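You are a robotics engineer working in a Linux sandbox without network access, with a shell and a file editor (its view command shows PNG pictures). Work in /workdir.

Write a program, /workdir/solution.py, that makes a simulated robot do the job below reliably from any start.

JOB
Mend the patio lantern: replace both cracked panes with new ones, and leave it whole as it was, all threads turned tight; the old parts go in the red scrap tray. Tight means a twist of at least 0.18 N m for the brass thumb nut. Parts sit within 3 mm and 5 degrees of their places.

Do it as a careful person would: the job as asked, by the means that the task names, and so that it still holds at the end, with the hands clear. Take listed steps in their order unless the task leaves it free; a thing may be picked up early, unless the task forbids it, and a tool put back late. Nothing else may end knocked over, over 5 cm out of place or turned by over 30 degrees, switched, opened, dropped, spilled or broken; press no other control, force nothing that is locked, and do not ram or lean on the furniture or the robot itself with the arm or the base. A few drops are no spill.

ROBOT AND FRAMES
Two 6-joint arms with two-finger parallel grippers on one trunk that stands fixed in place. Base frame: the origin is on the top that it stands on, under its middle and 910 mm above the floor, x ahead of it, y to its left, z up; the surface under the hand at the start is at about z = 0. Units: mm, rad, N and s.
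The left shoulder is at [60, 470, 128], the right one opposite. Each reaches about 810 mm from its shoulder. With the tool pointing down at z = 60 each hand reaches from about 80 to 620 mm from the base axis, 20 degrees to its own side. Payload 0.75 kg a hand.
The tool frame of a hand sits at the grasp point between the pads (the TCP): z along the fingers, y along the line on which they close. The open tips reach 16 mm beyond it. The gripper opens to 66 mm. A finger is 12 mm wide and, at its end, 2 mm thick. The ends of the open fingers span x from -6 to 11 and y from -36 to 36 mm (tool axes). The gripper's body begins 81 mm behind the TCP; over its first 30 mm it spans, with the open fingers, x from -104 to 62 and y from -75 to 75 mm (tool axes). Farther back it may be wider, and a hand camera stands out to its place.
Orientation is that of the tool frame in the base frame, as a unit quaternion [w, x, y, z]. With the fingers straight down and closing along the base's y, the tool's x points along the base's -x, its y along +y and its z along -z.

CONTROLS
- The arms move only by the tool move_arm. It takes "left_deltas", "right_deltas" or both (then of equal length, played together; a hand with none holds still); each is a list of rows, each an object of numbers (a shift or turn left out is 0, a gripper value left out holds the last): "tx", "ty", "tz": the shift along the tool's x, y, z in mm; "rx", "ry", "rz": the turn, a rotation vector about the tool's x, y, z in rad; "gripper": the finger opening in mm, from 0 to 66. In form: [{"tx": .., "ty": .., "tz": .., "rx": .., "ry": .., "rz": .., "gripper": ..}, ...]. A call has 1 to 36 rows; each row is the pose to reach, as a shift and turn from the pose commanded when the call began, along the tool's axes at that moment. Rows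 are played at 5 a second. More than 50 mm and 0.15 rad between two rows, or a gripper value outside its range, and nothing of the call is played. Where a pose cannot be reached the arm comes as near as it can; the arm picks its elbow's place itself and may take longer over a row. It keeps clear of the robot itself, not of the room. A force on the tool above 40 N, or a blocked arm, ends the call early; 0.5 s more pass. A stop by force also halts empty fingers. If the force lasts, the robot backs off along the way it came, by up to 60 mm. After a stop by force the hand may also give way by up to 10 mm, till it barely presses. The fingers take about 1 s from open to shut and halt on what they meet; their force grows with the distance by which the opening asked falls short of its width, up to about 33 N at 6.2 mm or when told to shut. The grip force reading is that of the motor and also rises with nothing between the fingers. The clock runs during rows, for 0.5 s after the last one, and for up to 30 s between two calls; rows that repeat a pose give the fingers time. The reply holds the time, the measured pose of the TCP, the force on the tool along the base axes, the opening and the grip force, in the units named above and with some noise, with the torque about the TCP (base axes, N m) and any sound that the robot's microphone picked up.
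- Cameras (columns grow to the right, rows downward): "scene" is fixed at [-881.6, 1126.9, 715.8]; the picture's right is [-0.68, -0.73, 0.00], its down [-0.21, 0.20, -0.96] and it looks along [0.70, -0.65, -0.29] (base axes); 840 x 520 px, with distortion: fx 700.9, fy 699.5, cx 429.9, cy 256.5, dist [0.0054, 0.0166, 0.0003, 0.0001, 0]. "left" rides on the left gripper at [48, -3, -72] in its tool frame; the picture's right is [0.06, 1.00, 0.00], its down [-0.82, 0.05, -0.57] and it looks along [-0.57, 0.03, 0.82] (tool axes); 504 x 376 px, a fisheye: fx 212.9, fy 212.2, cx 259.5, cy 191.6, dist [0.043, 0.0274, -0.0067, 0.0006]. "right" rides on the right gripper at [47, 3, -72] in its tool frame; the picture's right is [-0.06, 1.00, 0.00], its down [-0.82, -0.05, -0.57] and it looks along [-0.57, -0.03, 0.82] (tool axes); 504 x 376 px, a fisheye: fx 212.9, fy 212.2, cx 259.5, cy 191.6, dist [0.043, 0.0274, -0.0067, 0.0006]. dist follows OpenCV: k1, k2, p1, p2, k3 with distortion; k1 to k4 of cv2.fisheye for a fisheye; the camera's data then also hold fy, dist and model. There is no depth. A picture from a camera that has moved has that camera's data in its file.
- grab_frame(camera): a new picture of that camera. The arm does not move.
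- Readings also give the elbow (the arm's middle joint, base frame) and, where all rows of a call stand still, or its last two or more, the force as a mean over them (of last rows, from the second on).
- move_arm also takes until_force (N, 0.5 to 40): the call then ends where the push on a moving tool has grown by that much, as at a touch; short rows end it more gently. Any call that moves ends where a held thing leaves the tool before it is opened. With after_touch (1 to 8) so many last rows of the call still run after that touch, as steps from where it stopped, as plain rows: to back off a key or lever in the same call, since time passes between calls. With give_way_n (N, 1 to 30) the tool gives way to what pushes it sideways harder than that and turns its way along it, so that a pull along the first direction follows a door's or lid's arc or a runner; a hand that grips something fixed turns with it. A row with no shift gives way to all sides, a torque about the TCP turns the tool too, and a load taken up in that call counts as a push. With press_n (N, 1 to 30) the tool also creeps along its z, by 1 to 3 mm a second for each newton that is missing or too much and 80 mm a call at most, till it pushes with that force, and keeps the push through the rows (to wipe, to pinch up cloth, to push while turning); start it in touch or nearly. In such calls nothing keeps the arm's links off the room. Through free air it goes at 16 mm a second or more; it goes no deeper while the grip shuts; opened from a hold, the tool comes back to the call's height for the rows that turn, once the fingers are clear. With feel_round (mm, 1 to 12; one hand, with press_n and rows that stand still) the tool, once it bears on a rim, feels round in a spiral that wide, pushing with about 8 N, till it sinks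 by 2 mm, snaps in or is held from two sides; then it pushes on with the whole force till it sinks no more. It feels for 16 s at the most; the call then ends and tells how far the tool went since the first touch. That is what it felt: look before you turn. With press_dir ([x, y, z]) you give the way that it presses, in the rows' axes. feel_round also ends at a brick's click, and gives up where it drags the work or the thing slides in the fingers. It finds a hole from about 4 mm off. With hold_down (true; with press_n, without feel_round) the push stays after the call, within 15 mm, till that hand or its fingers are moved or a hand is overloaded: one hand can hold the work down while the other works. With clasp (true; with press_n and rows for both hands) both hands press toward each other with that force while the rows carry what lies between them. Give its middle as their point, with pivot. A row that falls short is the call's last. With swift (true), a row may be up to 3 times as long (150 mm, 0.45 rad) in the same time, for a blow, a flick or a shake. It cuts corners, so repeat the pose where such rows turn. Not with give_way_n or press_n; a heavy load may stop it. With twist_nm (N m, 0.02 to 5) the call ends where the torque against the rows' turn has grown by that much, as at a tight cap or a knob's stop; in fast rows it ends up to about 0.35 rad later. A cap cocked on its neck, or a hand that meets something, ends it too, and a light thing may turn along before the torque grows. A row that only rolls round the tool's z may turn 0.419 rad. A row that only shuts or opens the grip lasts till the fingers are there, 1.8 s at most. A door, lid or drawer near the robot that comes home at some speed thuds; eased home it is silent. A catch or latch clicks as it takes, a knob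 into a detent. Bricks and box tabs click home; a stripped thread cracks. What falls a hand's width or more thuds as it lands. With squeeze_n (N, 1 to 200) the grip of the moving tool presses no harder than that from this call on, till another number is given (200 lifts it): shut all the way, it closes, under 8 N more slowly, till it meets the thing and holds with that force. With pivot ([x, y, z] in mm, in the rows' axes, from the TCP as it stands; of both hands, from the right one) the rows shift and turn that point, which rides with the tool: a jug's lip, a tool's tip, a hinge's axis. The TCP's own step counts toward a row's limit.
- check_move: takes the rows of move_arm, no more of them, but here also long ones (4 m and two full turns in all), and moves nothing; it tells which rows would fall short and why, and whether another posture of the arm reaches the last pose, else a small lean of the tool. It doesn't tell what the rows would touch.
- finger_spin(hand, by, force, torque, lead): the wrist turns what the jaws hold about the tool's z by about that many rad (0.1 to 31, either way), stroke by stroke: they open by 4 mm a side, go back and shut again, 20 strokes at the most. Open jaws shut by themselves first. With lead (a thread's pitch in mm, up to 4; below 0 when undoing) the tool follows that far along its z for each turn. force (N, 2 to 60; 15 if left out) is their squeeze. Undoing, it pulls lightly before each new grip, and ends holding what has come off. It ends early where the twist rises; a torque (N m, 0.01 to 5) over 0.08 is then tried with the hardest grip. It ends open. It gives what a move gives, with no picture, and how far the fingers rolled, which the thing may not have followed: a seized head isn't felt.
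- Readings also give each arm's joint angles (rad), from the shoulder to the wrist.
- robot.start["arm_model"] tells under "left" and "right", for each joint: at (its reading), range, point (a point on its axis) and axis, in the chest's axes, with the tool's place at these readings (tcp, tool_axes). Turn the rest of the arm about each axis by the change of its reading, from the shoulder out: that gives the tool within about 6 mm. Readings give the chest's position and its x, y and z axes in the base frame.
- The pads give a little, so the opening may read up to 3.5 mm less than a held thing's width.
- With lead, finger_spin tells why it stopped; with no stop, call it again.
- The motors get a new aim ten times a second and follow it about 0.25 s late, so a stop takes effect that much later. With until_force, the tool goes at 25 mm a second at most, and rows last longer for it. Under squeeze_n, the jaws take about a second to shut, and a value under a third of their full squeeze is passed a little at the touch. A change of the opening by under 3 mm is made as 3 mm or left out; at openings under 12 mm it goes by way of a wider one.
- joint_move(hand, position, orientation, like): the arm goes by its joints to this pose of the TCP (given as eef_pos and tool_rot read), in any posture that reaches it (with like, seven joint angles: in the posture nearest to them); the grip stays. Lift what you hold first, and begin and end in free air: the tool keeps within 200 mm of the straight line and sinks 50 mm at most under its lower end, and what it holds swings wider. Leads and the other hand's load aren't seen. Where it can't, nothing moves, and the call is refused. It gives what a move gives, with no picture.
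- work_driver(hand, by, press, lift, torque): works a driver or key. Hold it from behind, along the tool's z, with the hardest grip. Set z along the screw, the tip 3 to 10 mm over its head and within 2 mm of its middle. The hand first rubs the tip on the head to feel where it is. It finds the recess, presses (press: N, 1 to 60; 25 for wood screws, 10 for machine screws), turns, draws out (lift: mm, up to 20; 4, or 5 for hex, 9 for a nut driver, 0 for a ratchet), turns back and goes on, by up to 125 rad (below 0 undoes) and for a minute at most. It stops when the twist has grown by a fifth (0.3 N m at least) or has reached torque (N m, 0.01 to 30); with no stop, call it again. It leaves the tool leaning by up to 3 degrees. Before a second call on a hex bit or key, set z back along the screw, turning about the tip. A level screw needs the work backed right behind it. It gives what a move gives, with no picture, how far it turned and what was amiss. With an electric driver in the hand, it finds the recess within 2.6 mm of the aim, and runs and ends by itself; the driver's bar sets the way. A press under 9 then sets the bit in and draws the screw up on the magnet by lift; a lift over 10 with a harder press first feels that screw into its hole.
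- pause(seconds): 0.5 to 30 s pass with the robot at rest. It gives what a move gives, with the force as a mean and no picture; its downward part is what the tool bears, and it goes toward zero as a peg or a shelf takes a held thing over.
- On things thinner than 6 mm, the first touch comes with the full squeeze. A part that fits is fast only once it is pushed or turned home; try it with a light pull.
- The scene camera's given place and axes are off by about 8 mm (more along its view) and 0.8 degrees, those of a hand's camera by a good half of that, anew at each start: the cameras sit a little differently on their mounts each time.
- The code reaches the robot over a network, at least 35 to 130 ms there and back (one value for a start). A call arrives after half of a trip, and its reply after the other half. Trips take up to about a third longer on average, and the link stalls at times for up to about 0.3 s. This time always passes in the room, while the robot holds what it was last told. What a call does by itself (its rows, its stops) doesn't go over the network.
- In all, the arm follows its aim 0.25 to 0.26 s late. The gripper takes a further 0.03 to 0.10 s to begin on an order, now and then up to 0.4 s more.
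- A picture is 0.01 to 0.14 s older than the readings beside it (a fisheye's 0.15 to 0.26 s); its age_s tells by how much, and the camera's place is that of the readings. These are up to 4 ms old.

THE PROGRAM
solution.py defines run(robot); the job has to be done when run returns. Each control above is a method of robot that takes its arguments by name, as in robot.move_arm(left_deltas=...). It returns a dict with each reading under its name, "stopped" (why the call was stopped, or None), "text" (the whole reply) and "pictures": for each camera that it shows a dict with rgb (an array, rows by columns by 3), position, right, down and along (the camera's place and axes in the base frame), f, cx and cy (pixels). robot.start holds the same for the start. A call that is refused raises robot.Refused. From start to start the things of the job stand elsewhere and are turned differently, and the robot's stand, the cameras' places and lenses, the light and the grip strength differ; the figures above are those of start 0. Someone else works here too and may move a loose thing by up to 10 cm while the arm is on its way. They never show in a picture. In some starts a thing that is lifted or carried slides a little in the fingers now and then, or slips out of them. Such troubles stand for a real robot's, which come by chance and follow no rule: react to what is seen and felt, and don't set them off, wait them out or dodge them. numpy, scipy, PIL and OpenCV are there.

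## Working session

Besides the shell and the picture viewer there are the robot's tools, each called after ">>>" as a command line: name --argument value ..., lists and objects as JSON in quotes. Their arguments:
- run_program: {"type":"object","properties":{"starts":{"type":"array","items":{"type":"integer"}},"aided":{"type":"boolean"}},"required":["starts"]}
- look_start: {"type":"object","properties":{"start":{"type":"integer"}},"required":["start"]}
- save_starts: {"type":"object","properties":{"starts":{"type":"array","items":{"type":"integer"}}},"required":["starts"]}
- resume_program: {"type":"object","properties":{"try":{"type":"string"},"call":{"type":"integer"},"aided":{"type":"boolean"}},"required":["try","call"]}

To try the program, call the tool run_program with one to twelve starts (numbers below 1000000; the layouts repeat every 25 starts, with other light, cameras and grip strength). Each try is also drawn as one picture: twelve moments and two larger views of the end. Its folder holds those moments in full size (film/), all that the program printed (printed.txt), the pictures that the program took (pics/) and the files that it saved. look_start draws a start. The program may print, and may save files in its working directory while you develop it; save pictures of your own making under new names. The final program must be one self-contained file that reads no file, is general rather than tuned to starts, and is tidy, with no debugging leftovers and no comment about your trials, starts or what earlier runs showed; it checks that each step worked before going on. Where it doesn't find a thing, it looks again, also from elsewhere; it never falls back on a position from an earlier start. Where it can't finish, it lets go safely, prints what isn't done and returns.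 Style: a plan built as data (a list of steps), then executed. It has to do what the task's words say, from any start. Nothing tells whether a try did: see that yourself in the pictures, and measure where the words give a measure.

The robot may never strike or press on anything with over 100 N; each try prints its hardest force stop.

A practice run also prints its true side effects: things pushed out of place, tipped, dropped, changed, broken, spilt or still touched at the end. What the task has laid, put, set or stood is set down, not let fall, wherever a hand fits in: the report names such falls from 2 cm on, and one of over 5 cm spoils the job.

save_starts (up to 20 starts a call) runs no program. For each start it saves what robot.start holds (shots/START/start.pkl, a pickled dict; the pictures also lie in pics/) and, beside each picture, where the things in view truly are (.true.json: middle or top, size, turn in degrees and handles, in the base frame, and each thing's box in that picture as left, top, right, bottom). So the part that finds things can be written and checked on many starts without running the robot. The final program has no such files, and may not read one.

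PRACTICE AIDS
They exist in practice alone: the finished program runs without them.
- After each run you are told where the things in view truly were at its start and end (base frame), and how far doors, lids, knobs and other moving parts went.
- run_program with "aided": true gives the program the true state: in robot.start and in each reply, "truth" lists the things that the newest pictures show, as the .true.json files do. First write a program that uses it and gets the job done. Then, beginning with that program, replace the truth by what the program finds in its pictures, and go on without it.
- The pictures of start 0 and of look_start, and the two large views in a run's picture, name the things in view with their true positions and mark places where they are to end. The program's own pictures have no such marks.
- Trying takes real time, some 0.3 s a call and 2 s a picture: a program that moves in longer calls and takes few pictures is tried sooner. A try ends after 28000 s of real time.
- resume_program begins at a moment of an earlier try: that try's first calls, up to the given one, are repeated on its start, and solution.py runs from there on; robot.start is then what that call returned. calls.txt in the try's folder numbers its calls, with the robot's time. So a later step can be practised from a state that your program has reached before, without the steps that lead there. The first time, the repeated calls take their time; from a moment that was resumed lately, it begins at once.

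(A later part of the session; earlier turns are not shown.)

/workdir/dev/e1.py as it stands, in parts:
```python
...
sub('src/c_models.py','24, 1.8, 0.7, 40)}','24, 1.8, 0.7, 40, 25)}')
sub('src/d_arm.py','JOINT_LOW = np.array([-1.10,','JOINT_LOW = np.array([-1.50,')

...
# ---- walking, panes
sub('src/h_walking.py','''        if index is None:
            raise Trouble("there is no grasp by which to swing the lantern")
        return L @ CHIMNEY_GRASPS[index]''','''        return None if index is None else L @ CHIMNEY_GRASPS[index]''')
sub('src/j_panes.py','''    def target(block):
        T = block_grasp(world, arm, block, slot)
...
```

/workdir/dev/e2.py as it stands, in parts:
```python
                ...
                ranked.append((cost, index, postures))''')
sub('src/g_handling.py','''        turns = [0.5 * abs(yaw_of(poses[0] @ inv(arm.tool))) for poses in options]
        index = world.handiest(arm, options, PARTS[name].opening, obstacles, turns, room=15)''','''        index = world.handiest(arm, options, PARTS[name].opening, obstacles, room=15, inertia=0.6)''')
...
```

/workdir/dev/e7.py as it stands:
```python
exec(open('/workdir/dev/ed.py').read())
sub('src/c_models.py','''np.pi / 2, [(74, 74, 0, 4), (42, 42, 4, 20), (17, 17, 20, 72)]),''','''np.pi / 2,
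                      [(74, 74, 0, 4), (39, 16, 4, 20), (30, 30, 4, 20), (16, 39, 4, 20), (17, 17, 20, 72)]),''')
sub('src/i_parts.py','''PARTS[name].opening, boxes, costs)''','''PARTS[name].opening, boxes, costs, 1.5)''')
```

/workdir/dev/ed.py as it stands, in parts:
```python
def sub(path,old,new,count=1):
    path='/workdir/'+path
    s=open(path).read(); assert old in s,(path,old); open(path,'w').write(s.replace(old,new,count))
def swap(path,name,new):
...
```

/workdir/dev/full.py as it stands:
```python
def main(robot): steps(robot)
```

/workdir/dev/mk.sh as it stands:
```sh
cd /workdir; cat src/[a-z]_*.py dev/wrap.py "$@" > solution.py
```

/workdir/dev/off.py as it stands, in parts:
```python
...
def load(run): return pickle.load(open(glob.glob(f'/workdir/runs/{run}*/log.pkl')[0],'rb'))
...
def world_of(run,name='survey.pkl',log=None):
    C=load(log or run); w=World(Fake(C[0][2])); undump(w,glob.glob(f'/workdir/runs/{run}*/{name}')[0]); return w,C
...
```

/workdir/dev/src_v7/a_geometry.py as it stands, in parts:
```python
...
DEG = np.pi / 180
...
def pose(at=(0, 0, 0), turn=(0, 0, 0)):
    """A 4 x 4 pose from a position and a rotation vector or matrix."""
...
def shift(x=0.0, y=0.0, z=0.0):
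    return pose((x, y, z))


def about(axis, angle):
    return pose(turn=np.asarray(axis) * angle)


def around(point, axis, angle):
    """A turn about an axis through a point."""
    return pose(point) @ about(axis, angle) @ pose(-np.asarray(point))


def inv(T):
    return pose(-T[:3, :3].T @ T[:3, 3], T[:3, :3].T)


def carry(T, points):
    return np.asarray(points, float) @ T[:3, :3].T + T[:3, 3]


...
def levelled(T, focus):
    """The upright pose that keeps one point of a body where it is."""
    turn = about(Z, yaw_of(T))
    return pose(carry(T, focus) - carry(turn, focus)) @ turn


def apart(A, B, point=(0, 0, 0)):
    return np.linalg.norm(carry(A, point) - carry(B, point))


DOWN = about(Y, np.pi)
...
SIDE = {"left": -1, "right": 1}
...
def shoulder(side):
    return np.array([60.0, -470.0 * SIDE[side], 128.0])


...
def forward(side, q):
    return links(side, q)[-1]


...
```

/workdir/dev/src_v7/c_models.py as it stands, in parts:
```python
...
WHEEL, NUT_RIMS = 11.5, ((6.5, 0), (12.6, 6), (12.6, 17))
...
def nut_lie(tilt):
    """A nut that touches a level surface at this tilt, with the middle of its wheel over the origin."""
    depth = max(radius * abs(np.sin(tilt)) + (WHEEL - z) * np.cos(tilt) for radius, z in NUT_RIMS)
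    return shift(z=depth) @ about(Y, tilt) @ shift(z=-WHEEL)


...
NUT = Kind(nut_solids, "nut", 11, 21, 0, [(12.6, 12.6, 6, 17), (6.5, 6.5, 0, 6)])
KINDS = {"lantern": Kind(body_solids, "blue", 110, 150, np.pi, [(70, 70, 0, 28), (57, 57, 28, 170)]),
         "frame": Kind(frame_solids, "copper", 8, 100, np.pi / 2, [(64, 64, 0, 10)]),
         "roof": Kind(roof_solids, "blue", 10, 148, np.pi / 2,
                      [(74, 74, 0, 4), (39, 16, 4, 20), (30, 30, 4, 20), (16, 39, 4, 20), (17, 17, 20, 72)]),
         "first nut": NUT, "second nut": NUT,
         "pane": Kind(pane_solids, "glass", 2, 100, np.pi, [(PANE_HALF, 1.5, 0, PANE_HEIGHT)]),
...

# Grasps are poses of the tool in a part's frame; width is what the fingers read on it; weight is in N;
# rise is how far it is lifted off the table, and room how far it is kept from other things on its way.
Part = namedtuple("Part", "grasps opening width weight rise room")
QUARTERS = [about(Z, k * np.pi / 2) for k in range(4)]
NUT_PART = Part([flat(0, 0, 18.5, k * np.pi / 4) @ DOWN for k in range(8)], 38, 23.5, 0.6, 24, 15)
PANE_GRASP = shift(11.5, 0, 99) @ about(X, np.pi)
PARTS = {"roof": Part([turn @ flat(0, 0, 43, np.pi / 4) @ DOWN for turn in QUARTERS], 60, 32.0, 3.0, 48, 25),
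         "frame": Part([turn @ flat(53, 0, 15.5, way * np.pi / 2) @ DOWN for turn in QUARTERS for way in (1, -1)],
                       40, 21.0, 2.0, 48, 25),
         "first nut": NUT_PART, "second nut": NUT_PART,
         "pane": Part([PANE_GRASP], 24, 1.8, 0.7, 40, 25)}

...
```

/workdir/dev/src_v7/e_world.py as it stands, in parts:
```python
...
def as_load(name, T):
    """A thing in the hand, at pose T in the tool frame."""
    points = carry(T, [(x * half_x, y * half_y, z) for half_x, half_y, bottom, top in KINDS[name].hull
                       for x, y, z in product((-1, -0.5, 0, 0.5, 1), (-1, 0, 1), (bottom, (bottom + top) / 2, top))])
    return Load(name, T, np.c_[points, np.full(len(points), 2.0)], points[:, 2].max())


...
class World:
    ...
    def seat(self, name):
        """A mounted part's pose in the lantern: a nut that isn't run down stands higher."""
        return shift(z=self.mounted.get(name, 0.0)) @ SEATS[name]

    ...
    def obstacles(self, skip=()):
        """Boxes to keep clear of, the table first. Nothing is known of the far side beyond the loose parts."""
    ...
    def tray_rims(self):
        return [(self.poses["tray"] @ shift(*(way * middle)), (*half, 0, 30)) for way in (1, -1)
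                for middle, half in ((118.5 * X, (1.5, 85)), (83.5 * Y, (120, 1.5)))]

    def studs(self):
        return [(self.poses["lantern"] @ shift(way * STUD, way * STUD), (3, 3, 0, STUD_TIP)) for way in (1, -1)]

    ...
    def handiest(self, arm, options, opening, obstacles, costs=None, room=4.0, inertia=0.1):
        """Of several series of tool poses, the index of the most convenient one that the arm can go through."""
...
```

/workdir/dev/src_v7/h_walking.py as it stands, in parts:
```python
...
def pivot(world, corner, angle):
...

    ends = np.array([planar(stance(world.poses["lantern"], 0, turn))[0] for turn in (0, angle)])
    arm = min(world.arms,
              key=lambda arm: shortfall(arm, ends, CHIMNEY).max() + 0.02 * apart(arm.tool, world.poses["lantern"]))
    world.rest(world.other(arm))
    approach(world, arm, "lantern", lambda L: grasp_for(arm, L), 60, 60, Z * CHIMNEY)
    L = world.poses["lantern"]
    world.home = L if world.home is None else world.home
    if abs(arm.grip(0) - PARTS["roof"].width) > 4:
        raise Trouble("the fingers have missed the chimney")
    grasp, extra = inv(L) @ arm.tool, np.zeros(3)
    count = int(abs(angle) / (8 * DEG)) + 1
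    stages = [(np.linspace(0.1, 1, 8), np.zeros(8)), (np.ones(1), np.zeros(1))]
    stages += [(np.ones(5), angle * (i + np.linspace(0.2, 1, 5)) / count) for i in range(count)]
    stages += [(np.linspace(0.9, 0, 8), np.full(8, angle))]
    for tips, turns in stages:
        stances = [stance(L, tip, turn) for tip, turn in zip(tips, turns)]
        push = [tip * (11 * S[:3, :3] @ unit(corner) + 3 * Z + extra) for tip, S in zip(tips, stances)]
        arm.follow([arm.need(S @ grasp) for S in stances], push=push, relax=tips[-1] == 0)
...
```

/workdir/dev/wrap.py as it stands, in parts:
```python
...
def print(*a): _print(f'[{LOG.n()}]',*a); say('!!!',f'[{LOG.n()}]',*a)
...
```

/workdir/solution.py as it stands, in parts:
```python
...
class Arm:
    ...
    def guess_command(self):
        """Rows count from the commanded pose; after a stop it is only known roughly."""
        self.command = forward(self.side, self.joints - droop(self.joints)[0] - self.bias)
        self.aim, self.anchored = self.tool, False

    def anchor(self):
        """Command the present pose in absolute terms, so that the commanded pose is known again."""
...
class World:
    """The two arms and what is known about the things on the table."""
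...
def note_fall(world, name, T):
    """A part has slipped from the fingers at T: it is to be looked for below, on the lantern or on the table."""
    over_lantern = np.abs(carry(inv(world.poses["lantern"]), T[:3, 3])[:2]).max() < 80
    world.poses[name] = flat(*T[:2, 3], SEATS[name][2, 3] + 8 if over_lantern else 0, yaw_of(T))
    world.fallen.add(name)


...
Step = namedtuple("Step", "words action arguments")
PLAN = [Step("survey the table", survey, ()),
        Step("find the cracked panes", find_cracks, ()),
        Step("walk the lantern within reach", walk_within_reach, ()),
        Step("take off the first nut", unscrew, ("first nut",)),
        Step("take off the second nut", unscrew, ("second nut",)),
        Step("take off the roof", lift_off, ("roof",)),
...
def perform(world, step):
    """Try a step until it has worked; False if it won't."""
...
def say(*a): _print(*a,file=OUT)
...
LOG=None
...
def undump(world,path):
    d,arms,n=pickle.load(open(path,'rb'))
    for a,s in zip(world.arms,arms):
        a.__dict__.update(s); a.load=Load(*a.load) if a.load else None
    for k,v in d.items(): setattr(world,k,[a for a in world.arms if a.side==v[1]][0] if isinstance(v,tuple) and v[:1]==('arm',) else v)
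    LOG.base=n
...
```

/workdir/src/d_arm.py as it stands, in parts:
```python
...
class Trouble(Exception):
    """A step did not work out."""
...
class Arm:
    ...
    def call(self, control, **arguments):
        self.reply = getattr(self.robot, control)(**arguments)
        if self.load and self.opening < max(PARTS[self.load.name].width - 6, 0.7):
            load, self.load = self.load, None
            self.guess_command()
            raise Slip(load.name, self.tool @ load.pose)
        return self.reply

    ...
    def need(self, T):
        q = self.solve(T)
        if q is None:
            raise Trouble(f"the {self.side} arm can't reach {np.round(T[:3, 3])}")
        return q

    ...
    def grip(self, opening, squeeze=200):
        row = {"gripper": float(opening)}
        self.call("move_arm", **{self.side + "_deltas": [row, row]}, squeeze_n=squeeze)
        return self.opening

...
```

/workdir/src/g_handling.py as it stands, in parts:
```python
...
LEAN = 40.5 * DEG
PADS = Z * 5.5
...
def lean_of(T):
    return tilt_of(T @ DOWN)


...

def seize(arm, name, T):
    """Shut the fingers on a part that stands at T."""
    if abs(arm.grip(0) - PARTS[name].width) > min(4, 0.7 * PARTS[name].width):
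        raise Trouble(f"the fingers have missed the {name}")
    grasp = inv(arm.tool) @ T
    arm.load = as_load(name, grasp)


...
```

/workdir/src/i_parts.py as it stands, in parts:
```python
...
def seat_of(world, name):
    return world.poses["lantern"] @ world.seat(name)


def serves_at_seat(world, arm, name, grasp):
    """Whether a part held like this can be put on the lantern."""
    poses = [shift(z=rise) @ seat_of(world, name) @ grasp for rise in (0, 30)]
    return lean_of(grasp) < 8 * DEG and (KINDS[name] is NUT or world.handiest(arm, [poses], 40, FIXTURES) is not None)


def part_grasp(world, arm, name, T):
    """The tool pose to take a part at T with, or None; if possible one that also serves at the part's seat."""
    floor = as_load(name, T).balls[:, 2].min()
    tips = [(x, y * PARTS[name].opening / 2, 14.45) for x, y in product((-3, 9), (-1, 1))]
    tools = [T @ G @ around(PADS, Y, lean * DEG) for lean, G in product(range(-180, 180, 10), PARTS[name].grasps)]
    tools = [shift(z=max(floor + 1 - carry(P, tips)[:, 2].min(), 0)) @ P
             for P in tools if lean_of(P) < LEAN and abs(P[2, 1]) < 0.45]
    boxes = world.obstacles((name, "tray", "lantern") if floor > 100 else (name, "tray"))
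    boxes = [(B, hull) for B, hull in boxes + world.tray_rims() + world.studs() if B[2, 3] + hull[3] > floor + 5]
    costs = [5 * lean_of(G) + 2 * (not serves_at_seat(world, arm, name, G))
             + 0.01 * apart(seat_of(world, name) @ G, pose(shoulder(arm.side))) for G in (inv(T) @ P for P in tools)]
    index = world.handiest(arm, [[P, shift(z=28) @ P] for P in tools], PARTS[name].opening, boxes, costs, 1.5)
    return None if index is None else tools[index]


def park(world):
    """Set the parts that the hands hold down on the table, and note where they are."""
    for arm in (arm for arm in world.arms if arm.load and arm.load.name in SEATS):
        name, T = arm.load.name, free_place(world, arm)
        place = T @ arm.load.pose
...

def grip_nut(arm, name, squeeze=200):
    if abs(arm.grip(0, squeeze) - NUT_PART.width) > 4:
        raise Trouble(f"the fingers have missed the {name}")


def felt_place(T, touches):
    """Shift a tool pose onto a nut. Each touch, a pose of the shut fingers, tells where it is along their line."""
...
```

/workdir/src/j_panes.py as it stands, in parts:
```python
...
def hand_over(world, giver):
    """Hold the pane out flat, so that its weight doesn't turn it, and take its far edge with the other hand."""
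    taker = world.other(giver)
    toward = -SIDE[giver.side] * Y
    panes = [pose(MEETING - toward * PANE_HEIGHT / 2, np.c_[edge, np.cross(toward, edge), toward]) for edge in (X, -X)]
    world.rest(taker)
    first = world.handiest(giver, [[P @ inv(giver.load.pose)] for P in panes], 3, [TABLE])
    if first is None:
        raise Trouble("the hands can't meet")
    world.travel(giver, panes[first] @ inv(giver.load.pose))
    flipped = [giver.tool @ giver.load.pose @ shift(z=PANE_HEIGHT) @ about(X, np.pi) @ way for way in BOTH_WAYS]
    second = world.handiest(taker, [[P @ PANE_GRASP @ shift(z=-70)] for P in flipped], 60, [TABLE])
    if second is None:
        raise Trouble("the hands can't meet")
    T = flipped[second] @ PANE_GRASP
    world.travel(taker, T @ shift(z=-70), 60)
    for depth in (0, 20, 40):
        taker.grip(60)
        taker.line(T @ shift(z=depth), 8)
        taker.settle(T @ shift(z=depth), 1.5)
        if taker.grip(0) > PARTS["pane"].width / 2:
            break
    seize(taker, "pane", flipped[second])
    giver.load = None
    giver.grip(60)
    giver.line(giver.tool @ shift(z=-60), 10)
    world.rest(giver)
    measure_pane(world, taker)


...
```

```bash
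cd /workdir && cat > /tmp/e4.py <<'EOF'
exec(open('/workdir/dev/ed.py').read())
sub('src/d_arm.py','self.opening < max(PARTS[self.load.name].width - 6, 0.7):','self.opening < PARTS[self.load.name].widths[0]:')
sub('src/g_handling.py','''def seize(arm, name, T):
    """Shut the fingers on a part that stands at T."""
    if abs(arm.grip(0) - PARTS[name].width) > min(4, 0.7 * PARTS[name].width):
        raise Trouble(f"the fingers have missed the {name}")
    grasp = inv(arm.tool) @ T
    arm.load = as_load(name, grasp)
''','''def shut_on(arm, name, squeeze=200):
    least, most = PARTS[name].widths
    if not least < arm.grip(0, squeeze) < most:
        raise Trouble(f"the fingers have missed the {name}")


def seize(arm, name, T):
    """Take hold of a part that stands at T."""
    shut_on(arm, name)
    arm.load = as_load(name, inv(arm.tool) @ T)
''')
sub('src/h_walking.py','''    if abs(arm.grip(0) - PARTS["roof"].width) > 4:
        raise Trouble("the fingers have missed the chimney")
''','''    shut_on(arm, "roof")
''')
sub('src/i_parts.py','''def grip_nut(arm, name, squeeze=200):
    if abs(arm.grip(0, squeeze) - NUT_PART.width) > 4:
        raise Trouble(f"the fingers have missed the {name}")


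''','')
sub('src/i_parts.py','grip_nut(','shut_on(',5)
sub('src/j_panes.py','PARTS["pane"].width / 2:','PARTS["pane"].widths[0]:')
sub('src/c_models.py','''# Grasps are poses of the tool in a part's frame; width is what the fingers read on it; weight is in N;''','''# Grasps are poses of the tool in a part's frame; widths bound what the fingers read on it; weight is in N;''')
sub('src/c_models.py','"grasps opening width weight rise room"','"grasps opening widths weight rise room"')
sub('src/c_models.py','38, 23.5, 0.6','38, (13, 28), 0.6')
sub('src/c_models.py','60, 32.0, 3.0','60, (27, 36), 3.0')
sub('src/c_models.py','40, 21.0, 2.0','40, (16, 25), 2.0')
sub('src/c_models.py','24, 1.8, 0.7','24, (0.7, 3.1), 0.7')
swap('src/i_parts.py','part_grasp','''
def part_grasp(world, arm, name, T):
    """The tool pose to take a part at T with, or None; if possible one that also serves at the part's seat.

    A nut that has toppled may also be taken by its faces."""
    floor = as_load(name, T).balls[:, 2].min()
    tips = [(x, y * PARTS[name].opening / 2, 14.45) for x, y in product((-3, 9), (-1, 1))]
    lies = [T] + [levelled(T, Z * WHEEL)] * (KINDS[name] is NUT and abs(T[2, 2]) < 0.9)
    tools = [lie @ G @ around(PADS, Y, lean * DEG)
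             for lie, lean, G in product(lies, range(-180, 180, 10), PARTS[name].grasps)]
    tools = [shift(z=max(floor + 1 - carry(P, tips)[:, 2].min(), 0)) @ P
             for P in tools if lean_of(P) < LEAN and abs(P[2, 1]) < 0.45]
    boxes = world.obstacles((name, "tray", "lantern") if floor > 100 else (name, "tray"))
    boxes = [(B, hull) for B, hull in boxes + world.tray_rims() + world.studs() if B[2, 3] + hull[3] > floor + 5]
    costs = [5 * lean_of(G) + 8 * abs(G[2, 1]) + 2 * (not serves_at_seat(world, arm, name, G))
             + 0.01 * apart(seat_of(world, name) @ G, pose(shoulder(arm.side))) for G in (inv(T) @ P for P in tools)]
    index = world.handiest(arm, [[P, shift(z=28) @ P] for P in tools], PARTS[name].opening, boxes, costs, 1.5)
    return None if index is None else tools[index]
''')
EOF
python3 /tmp/e4.py; cat dev/x5.py; echo; cat dev/x3.py | head -30
cat > dev/t78.py <<'EOF'
exec(open('/workdir/dev/off.py').read())
def setq(arm,q):
    T=forward(arm.side,q); s=SIDE[arm.side]
    x,y,z,w=Rotation.from_matrix(T[:3,:3]).as_quat()
    arm.reply=dict(arm.reply); arm.reply[arm.side+'_eef_pos']=T[:3,3].tolist(); arm.reply[arm.side+'_tool_rot']=[w,x,y,z]
    qq=q*[s,1,1,s,1,s]; arm.reply[arm.side+'_joint angles']=np.insert(qq,2,0).tolist()
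name='first nut'
for run,step,xy,yaw in [('042_start57',21,(83,48),-22),('042_start58',21,(106,-41),-115),('042_start59',22,(261,-162),0),('044_start72',13,(72,-724),-123)]:
    w,C=world_of(run,f'step{step}.pkl')
    for a in w.arms: a.load=None; setq(a,a.need(pose(shoulder(a.side)+(250,0,210))@DOWN))
    print(run,w.worker.side,{n:P(T) for n,T in w.poses.items() if n in('lantern','block','tray')})
    for lie in [nut_lie(0)]+[about(Z,y*DEG)@nut_lie(np.pi/2) for y in range(0,180,20)]:
        T=shift(*xy)@lie; w.poses[name]=T
        Gs=[part_grasp(w,a,name,T) for a in w.arms]
        print('/'.join('-' if G is None else f'{lean_of(G)/DEG:.0f}:{abs((inv(T)@G)[2,1]):.1f}' for G in Gs),end='  ')
    print()
EOF
python3 dev/t78.py
```

```text
def main(robot):
    w=World(robot); undump(w,'/workdir/runs/042_start51/step2.pkl'); LOG.base=108
    w.home=w.poses['lantern']
    for a in w.arms: a.reply=robot.start; a.guess_command()
    w.poses['lantern']=flat(189,-9,0.8,34*DEG)
    def go(w):
        a=w.arms[1]; a.anchor(); lift(a,62,30); locate(w,a,'lantern',Z*CHIMNEY)
    perform(w,Step('go',go,()))
    for i in (2,3): perform(w,PLAN[i])

def main(robot):
    w=World(robot); undump(w,'/workdir/runs/035_start50/step3.pkl'); LOG.base=155
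    del w.mounted['first nut']
    for a in w.arms: a.reply=robot.start; a.guess_command(); a.anchor()
    note_fall(w,'first nut',w.worker.tool)
    say(P(w.poses['first nut']))
    back_off(w); gather_fallen(w)
    perform(w,PLAN[13])
042_start57 left {'lantern': '(204.7,124.2,-0.0 yaw -143.2 tilt 0.0)', 'block': '(260.5,357.5,0.0 yaw 108.2 tilt 0.0)', 'tray': '(222.7,-152.5,0.0 yaw 89.3 tilt 0.0)'}Traceback (most recent call last):
  File "/workdir/dev/t78.py", line 14, in <module>
    Gs=[part_grasp(w,a,name,T) for a in w.arms]
        ~~~~~~~~~~^^^^^^^^^^^^
  File "/workdir/src/i_parts.py", line 25, in part_grasp
    lies = [T] + [levelled(T, Z * WHEEL)] * (KINDS[name] is NUT and abs(T[2, 2]) < 0.9)
                 ~~~~~~~~~~~~~~~~~~~~~~~~~^~~~~~~~~~~~~~~~~~~~~~~~~~~~~~~~~~~~~~~~~~~~~
TypeError: can't multiply sequence by non-int of type 'numpy.bool'
```

```bash
cd /workdir && python3 - <<'EOF'
exec(open('/workdir/dev/ed.py').read())
sub('src/i_parts.py','lies = [T] + [levelled(T, Z * WHEEL)] * (KINDS[name] is NUT and abs(T[2, 2]) < 0.9)','lies = [T, levelled(T, Z * WHEEL)] if KINDS[name] is NUT and abs(T[2, 2]) < 0.9 else [T]')
EOF
python3 dev/t78.py
```

```text
042_start57 left {'lantern': '(204.7,124.2,-0.0 yaw -143.2 tilt 0.0)', 'block': '(260.5,357.5,0.0 yaw 108.2 tilt 0.0)', 'tray': '(222.7,-152.5,0.0 yaw 89.3 tilt 0.0)'}
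-/-  -/-  -/-  -/-  -/-  -/-  -/-  -/-  -/-  -/-  
042_start58 right {'lantern': '(200.1,-146.9,1.4 yaw 26.8 tilt 0.0)', 'block': '(250.7,59.8,0.0 yaw 82.9 tilt 0.0)', 'tray': '(282.8,-433.9,0.0 yaw 93.7 tilt 0.0)'}
-/-  -/-  -/-  -/-  -/-  -/-  -/-  -/-  -/-  -/-  
042_start59 right {'lantern': '(280.5,-71.5,0.5 yaw -43.7 tilt 0.0)', 'block': '(181.8,-215.8,0.0 yaw 86.5 tilt 0.0)', 'tray': '(274.1,255.1,0.0 yaw 118.0 tilt 0.0)'}
-/-  -/-  -/-  -/-  -/-  -/-  -/-  -/-  -/-  -/-  
044_start72 right {'lantern': '(240.0,-106.7,2.3 yaw 52.9 tilt 0.0)', 'block': '(219.7,-339.6,3.3 yaw 56.5 tilt 0.0)', 'tray': '(223.6,199.4,-3.2 yaw 56.3 tilt 0.0)'}
-/30:0.0  -/40:0.0  -/40:0.0  -/40:0.0  -/40:0.7  -/40:0.7  -/40:1.0  -/40:0.7  -/30:0.7  -/40:0.0  
```

```bash
cd /workdir && cat > dev/x6.py <<'EOF'
def main(robot):
    w=World(robot); undump(w,'/workdir/runs/044_start72/step13.pkl'); LOG.base=592
    del w.poses['first nut']
    for a in w.arms: a.reply=robot.start; a.guess_command(); a.anchor()
    note_fall(w,'first nut',w.worker.tool)
    say(P(w.poses['first nut']))
    perform(w,Step('gather',gather_fallen,()))
    perform(w,PLAN[13])
EOF
sh dev/mk.sh dev/x6.py; python3 -c "import ast;ast.parse(open('solution.py').read())"
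```

```text
(no output)
```

>>> resume_program --try "044_start72" --call 592 --aided true

```text
start 72: the program ran to its end; ended at 1313 s after 101 calls; force stops 0; side effects: none; picture: runs/046_start72/film.png
truly, at the start (base frame, mm): patio lantern middle [220.0, -55.0, 85.0], turned 92.0 degrees; lantern pane middle [248.0, -353.0, 65.0], turned 58.0 degrees; lantern pane middle [203.0, -325.0, 65.0], turned 58.0 degrees; lantern pane middle [170.0, -57.0, 85.0], turned 92.0 degrees; lantern pane middle [221.0, -105.0, 85.0], turned -178.0 degrees; lantern frame middle [220.0, -55.0, 148.0], turned 92.0 degrees; lantern roof middle [220.0, -55.0, 189.0], turned 92.0 degrees; brass thumb nut middle [274.0, -106.0, 165.0], turned 92.0 degrees; brass thumb nut middle [165.0, -4.0, 165.0], turned 92.0 degrees; cracked pane middle [269.0, -53.0, 85.0], turned 92.0 degrees; cracked pane middle [218.0, -5.0, 85.0], turned -178.0 degrees; scrap tray top [220.0, 202.0, 4.0], turned 57.0 degrees; pane block middle [225.0, -339.0, 17.0], turned 58.0 degrees; red scrap tray middle [220.0, 202.0, 15.0], turned 57.0 degrees
truly, at the end (base frame, mm): patio lantern middle [241.0, -106.0, 85.0], turned 55.0 degrees; lantern pane middle [271.0, -65.0, 85.0], turned -36.0 degrees; lantern pane middle [282.0, -136.0, 85.0], turned 54.0 degrees; lantern pane middle [200.0, -77.0, 85.0], turned 55.0 degrees; lantern pane middle [212.0, -147.0, 85.0], turned 145.0 degrees; lantern frame middle [241.0, -107.0, 148.0], turned 54.0 degrees; lantern roof middle [242.0, -107.0, 189.0], turned 54.0 degrees; brass thumb nut middle [229.0, -33.0, 171.0], turned -64.0 degrees; cracked pane middle [202.0, 171.0, 6.0], turned -53.0 degrees; cracked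 pane middle [198.0, 164.0, 9.0], turned 114.0 degrees; scrap tray top [220.0, 202.0, 4.0], turned 57.0 degrees; red scrap tray middle [220.0, 202.0, 15.0], turned 57.0 degrees; pane block middle [225.0, -339.0, 17.0], turned 58.0 degrees; leaflet middle [-194.0, -93.0, 133.0], turned 82.0 degrees
```

```bash
cd /workdir && grep -v descend runs/046_start72/out.txt | cut -c1-230
```

```text
(418.4,-455.9,0.0 yaw -72.1 tilt 0.0)
[607 t1160] match_nut right d 669 s 0.78 (43.2,-728.1,0.0 yaw 0.0 tilt 0.0) mid [  43.22 -728.14    8.5 ] <brass thumb nut [381.0, -584.0, 9.0] -24.0 0> <brass thumb nut [72.0, -724.0, 12.0] -123.0 90> 
[610 t1166] match_nut right d 637 s 0.79 (45.3,-732.7,0.0 yaw 0.0 tilt 0.0) mid [  45.33 -732.66    8.5 ] <brass thumb nut [381.0, -584.0, 9.0] -24.0 0> <brass thumb nut [72.0, -724.0, 12.0] -123.0 90> 
[616 t1179] match_nut right d 536 s 0.88 (46.7,-726.1,0.0 yaw 0.0 tilt 0.0) mid [  46.68 -726.07    8.5 ] <brass thumb nut [381.0, -584.0, 9.0] -24.0 0> <brass thumb nut [72.0, -724.0, 12.0] -123.0 90> 
[619 t1186] match_nut right d 151 s 0.92 (49.1,-719.7,12.6 yaw -30.0 tilt 90.0) mid [  56.49 -723.95   12.6 ] <brass thumb nut [381.0, -584.0, 9.0] -24.0 0> <brass thumb nut [72.0, -724.0, 12.0] -123.0 90> 
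[622 t1190] match_nut right d 152 s 0.94 (48.6,-718.9,12.6 yaw -30.0 tilt 90.0) mid [  56.   -723.19   12.6 ] <brass thumb nut [381.0, -584.0, 9.0] -24.0 0> <brass thumb nut [72.0, -724.0, 12.0] -123.0 90> 
[624 t1195] approach right first nut at (62.0,-723.8,18.3 yaw 15.0 tilt 40.0) err [ 0.39 -0.35 -0.51 -0.04 -0.18  0.43] q [-1.02  0.09  2.47 -0.88  0.93 -0.79] 
[625 t1197] seize right first nut F [0.4 0.4 1.7] o 23.6 
[626 t1199] free_place right first nut (293.0,-575.9,4.7 yaw 15.0 tilt 45.0) lean 22 
[629 t1206] measure_load False first nut in hand [  5.02   9.03  12.33 -41.97  47.77  19.34] 
[637 t1215] touch_down 3.9 at (293.3,-575.8,8.5 yaw 14.9 tilt 44.7) 
[642 t1223] match_nut right d 144 s 0.93 (299.2,-574.4,12.6 yaw -60.0 tilt 90.0) mid [ 303.45 -581.72   12.6 ] <brass thumb nut [381.0, -584.0, 9.0] -24.0 0> <brass thumb nut [313.0, -579.0, 12.0] -150.0 90> 
[645 t1229] match_nut right d 154 s 0.95 (296.6,-575.9,12.6 yaw -60.0 tilt 90.0) mid [ 300.87 -583.28   12.6 ] <brass thumb nut [381.0, -584.0, 9.0] -24.0 0> <brass thumb nut [313.0, -579.0, 12.0] -150.0 90> 
[646 t1233] approach right first nut at (304.1,-588.9,18.3 yaw -60.0 tilt 40.0) err [-0.1   0.35 -0.5  -0.04 -0.27  0.06] q [-0.61  0.39  1.96  0.21  1.39  0.2 ] 
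[647 t1235] seize right first nut F [-1.5  1.6  1.1] o 23.1 
[648 t1237] free_place right first nut (302.0,-640.0,1.1 yaw 180.0 tilt 10.0) lean 40 
[651 t1246] measure_load True first nut in hand [ 9.14  0.07 15.12 -0.48 52.13  0.25] 
[660 t1256] touch_down 3.0 at (303.2,-640.8,4.1 yaw 179.7 tilt 10.5) 
[665 t1263] match_nut right d 128 s 0.95 (301.3,-639.8,0.0 yaw 0.0 tilt 0.0) mid [ 301.26 -639.82    8.5 ] <brass thumb nut [381.0, -584.0, 9.0] -24.0 0> <brass thumb nut [318.0, -636.0, 9.0] 113.0 0> 
[668 t1270] match_nut right d 147 s 0.96 (305.0,-643.2,0.0 yaw 0.0 tilt 0.0) mid [ 305.03 -643.22    8.5 ] <brass thumb nut [381.0, -584.0, 9.0] -24.0 0> <brass thumb nut [318.0, -636.0, 9.0] 113.0 0> 
[669 t1274] approach right first nut at (305.0,-643.2,18.5 yaw -90.0 tilt 0.0) err [-0.21  0.08 -1.18  0.18  0.06  0.17] q [-0.58  0.07  2.25 -0.05  0.77  0.87] 
[670 t1276] seize right first nut F [ 0.6 -0.7  0.8] o 23.2 
[675 t1290] recognise right lantern (241.0,-106.6,2.3 yaw 53.0 tilt 0.3) q 0.99 n 153 <patio lantern [241.0, -106.0, 85.0] 54.0 0> 
[675 t1290] measure_load True first nut in hand [  1.97  -0.1   16.3    0.81  -0.5  -90.15] 
```

```bash
cd /workdir && cp -r src dev/src_v8 && sh dev/mk.sh dev/full.py
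```

```text
(no output)
```

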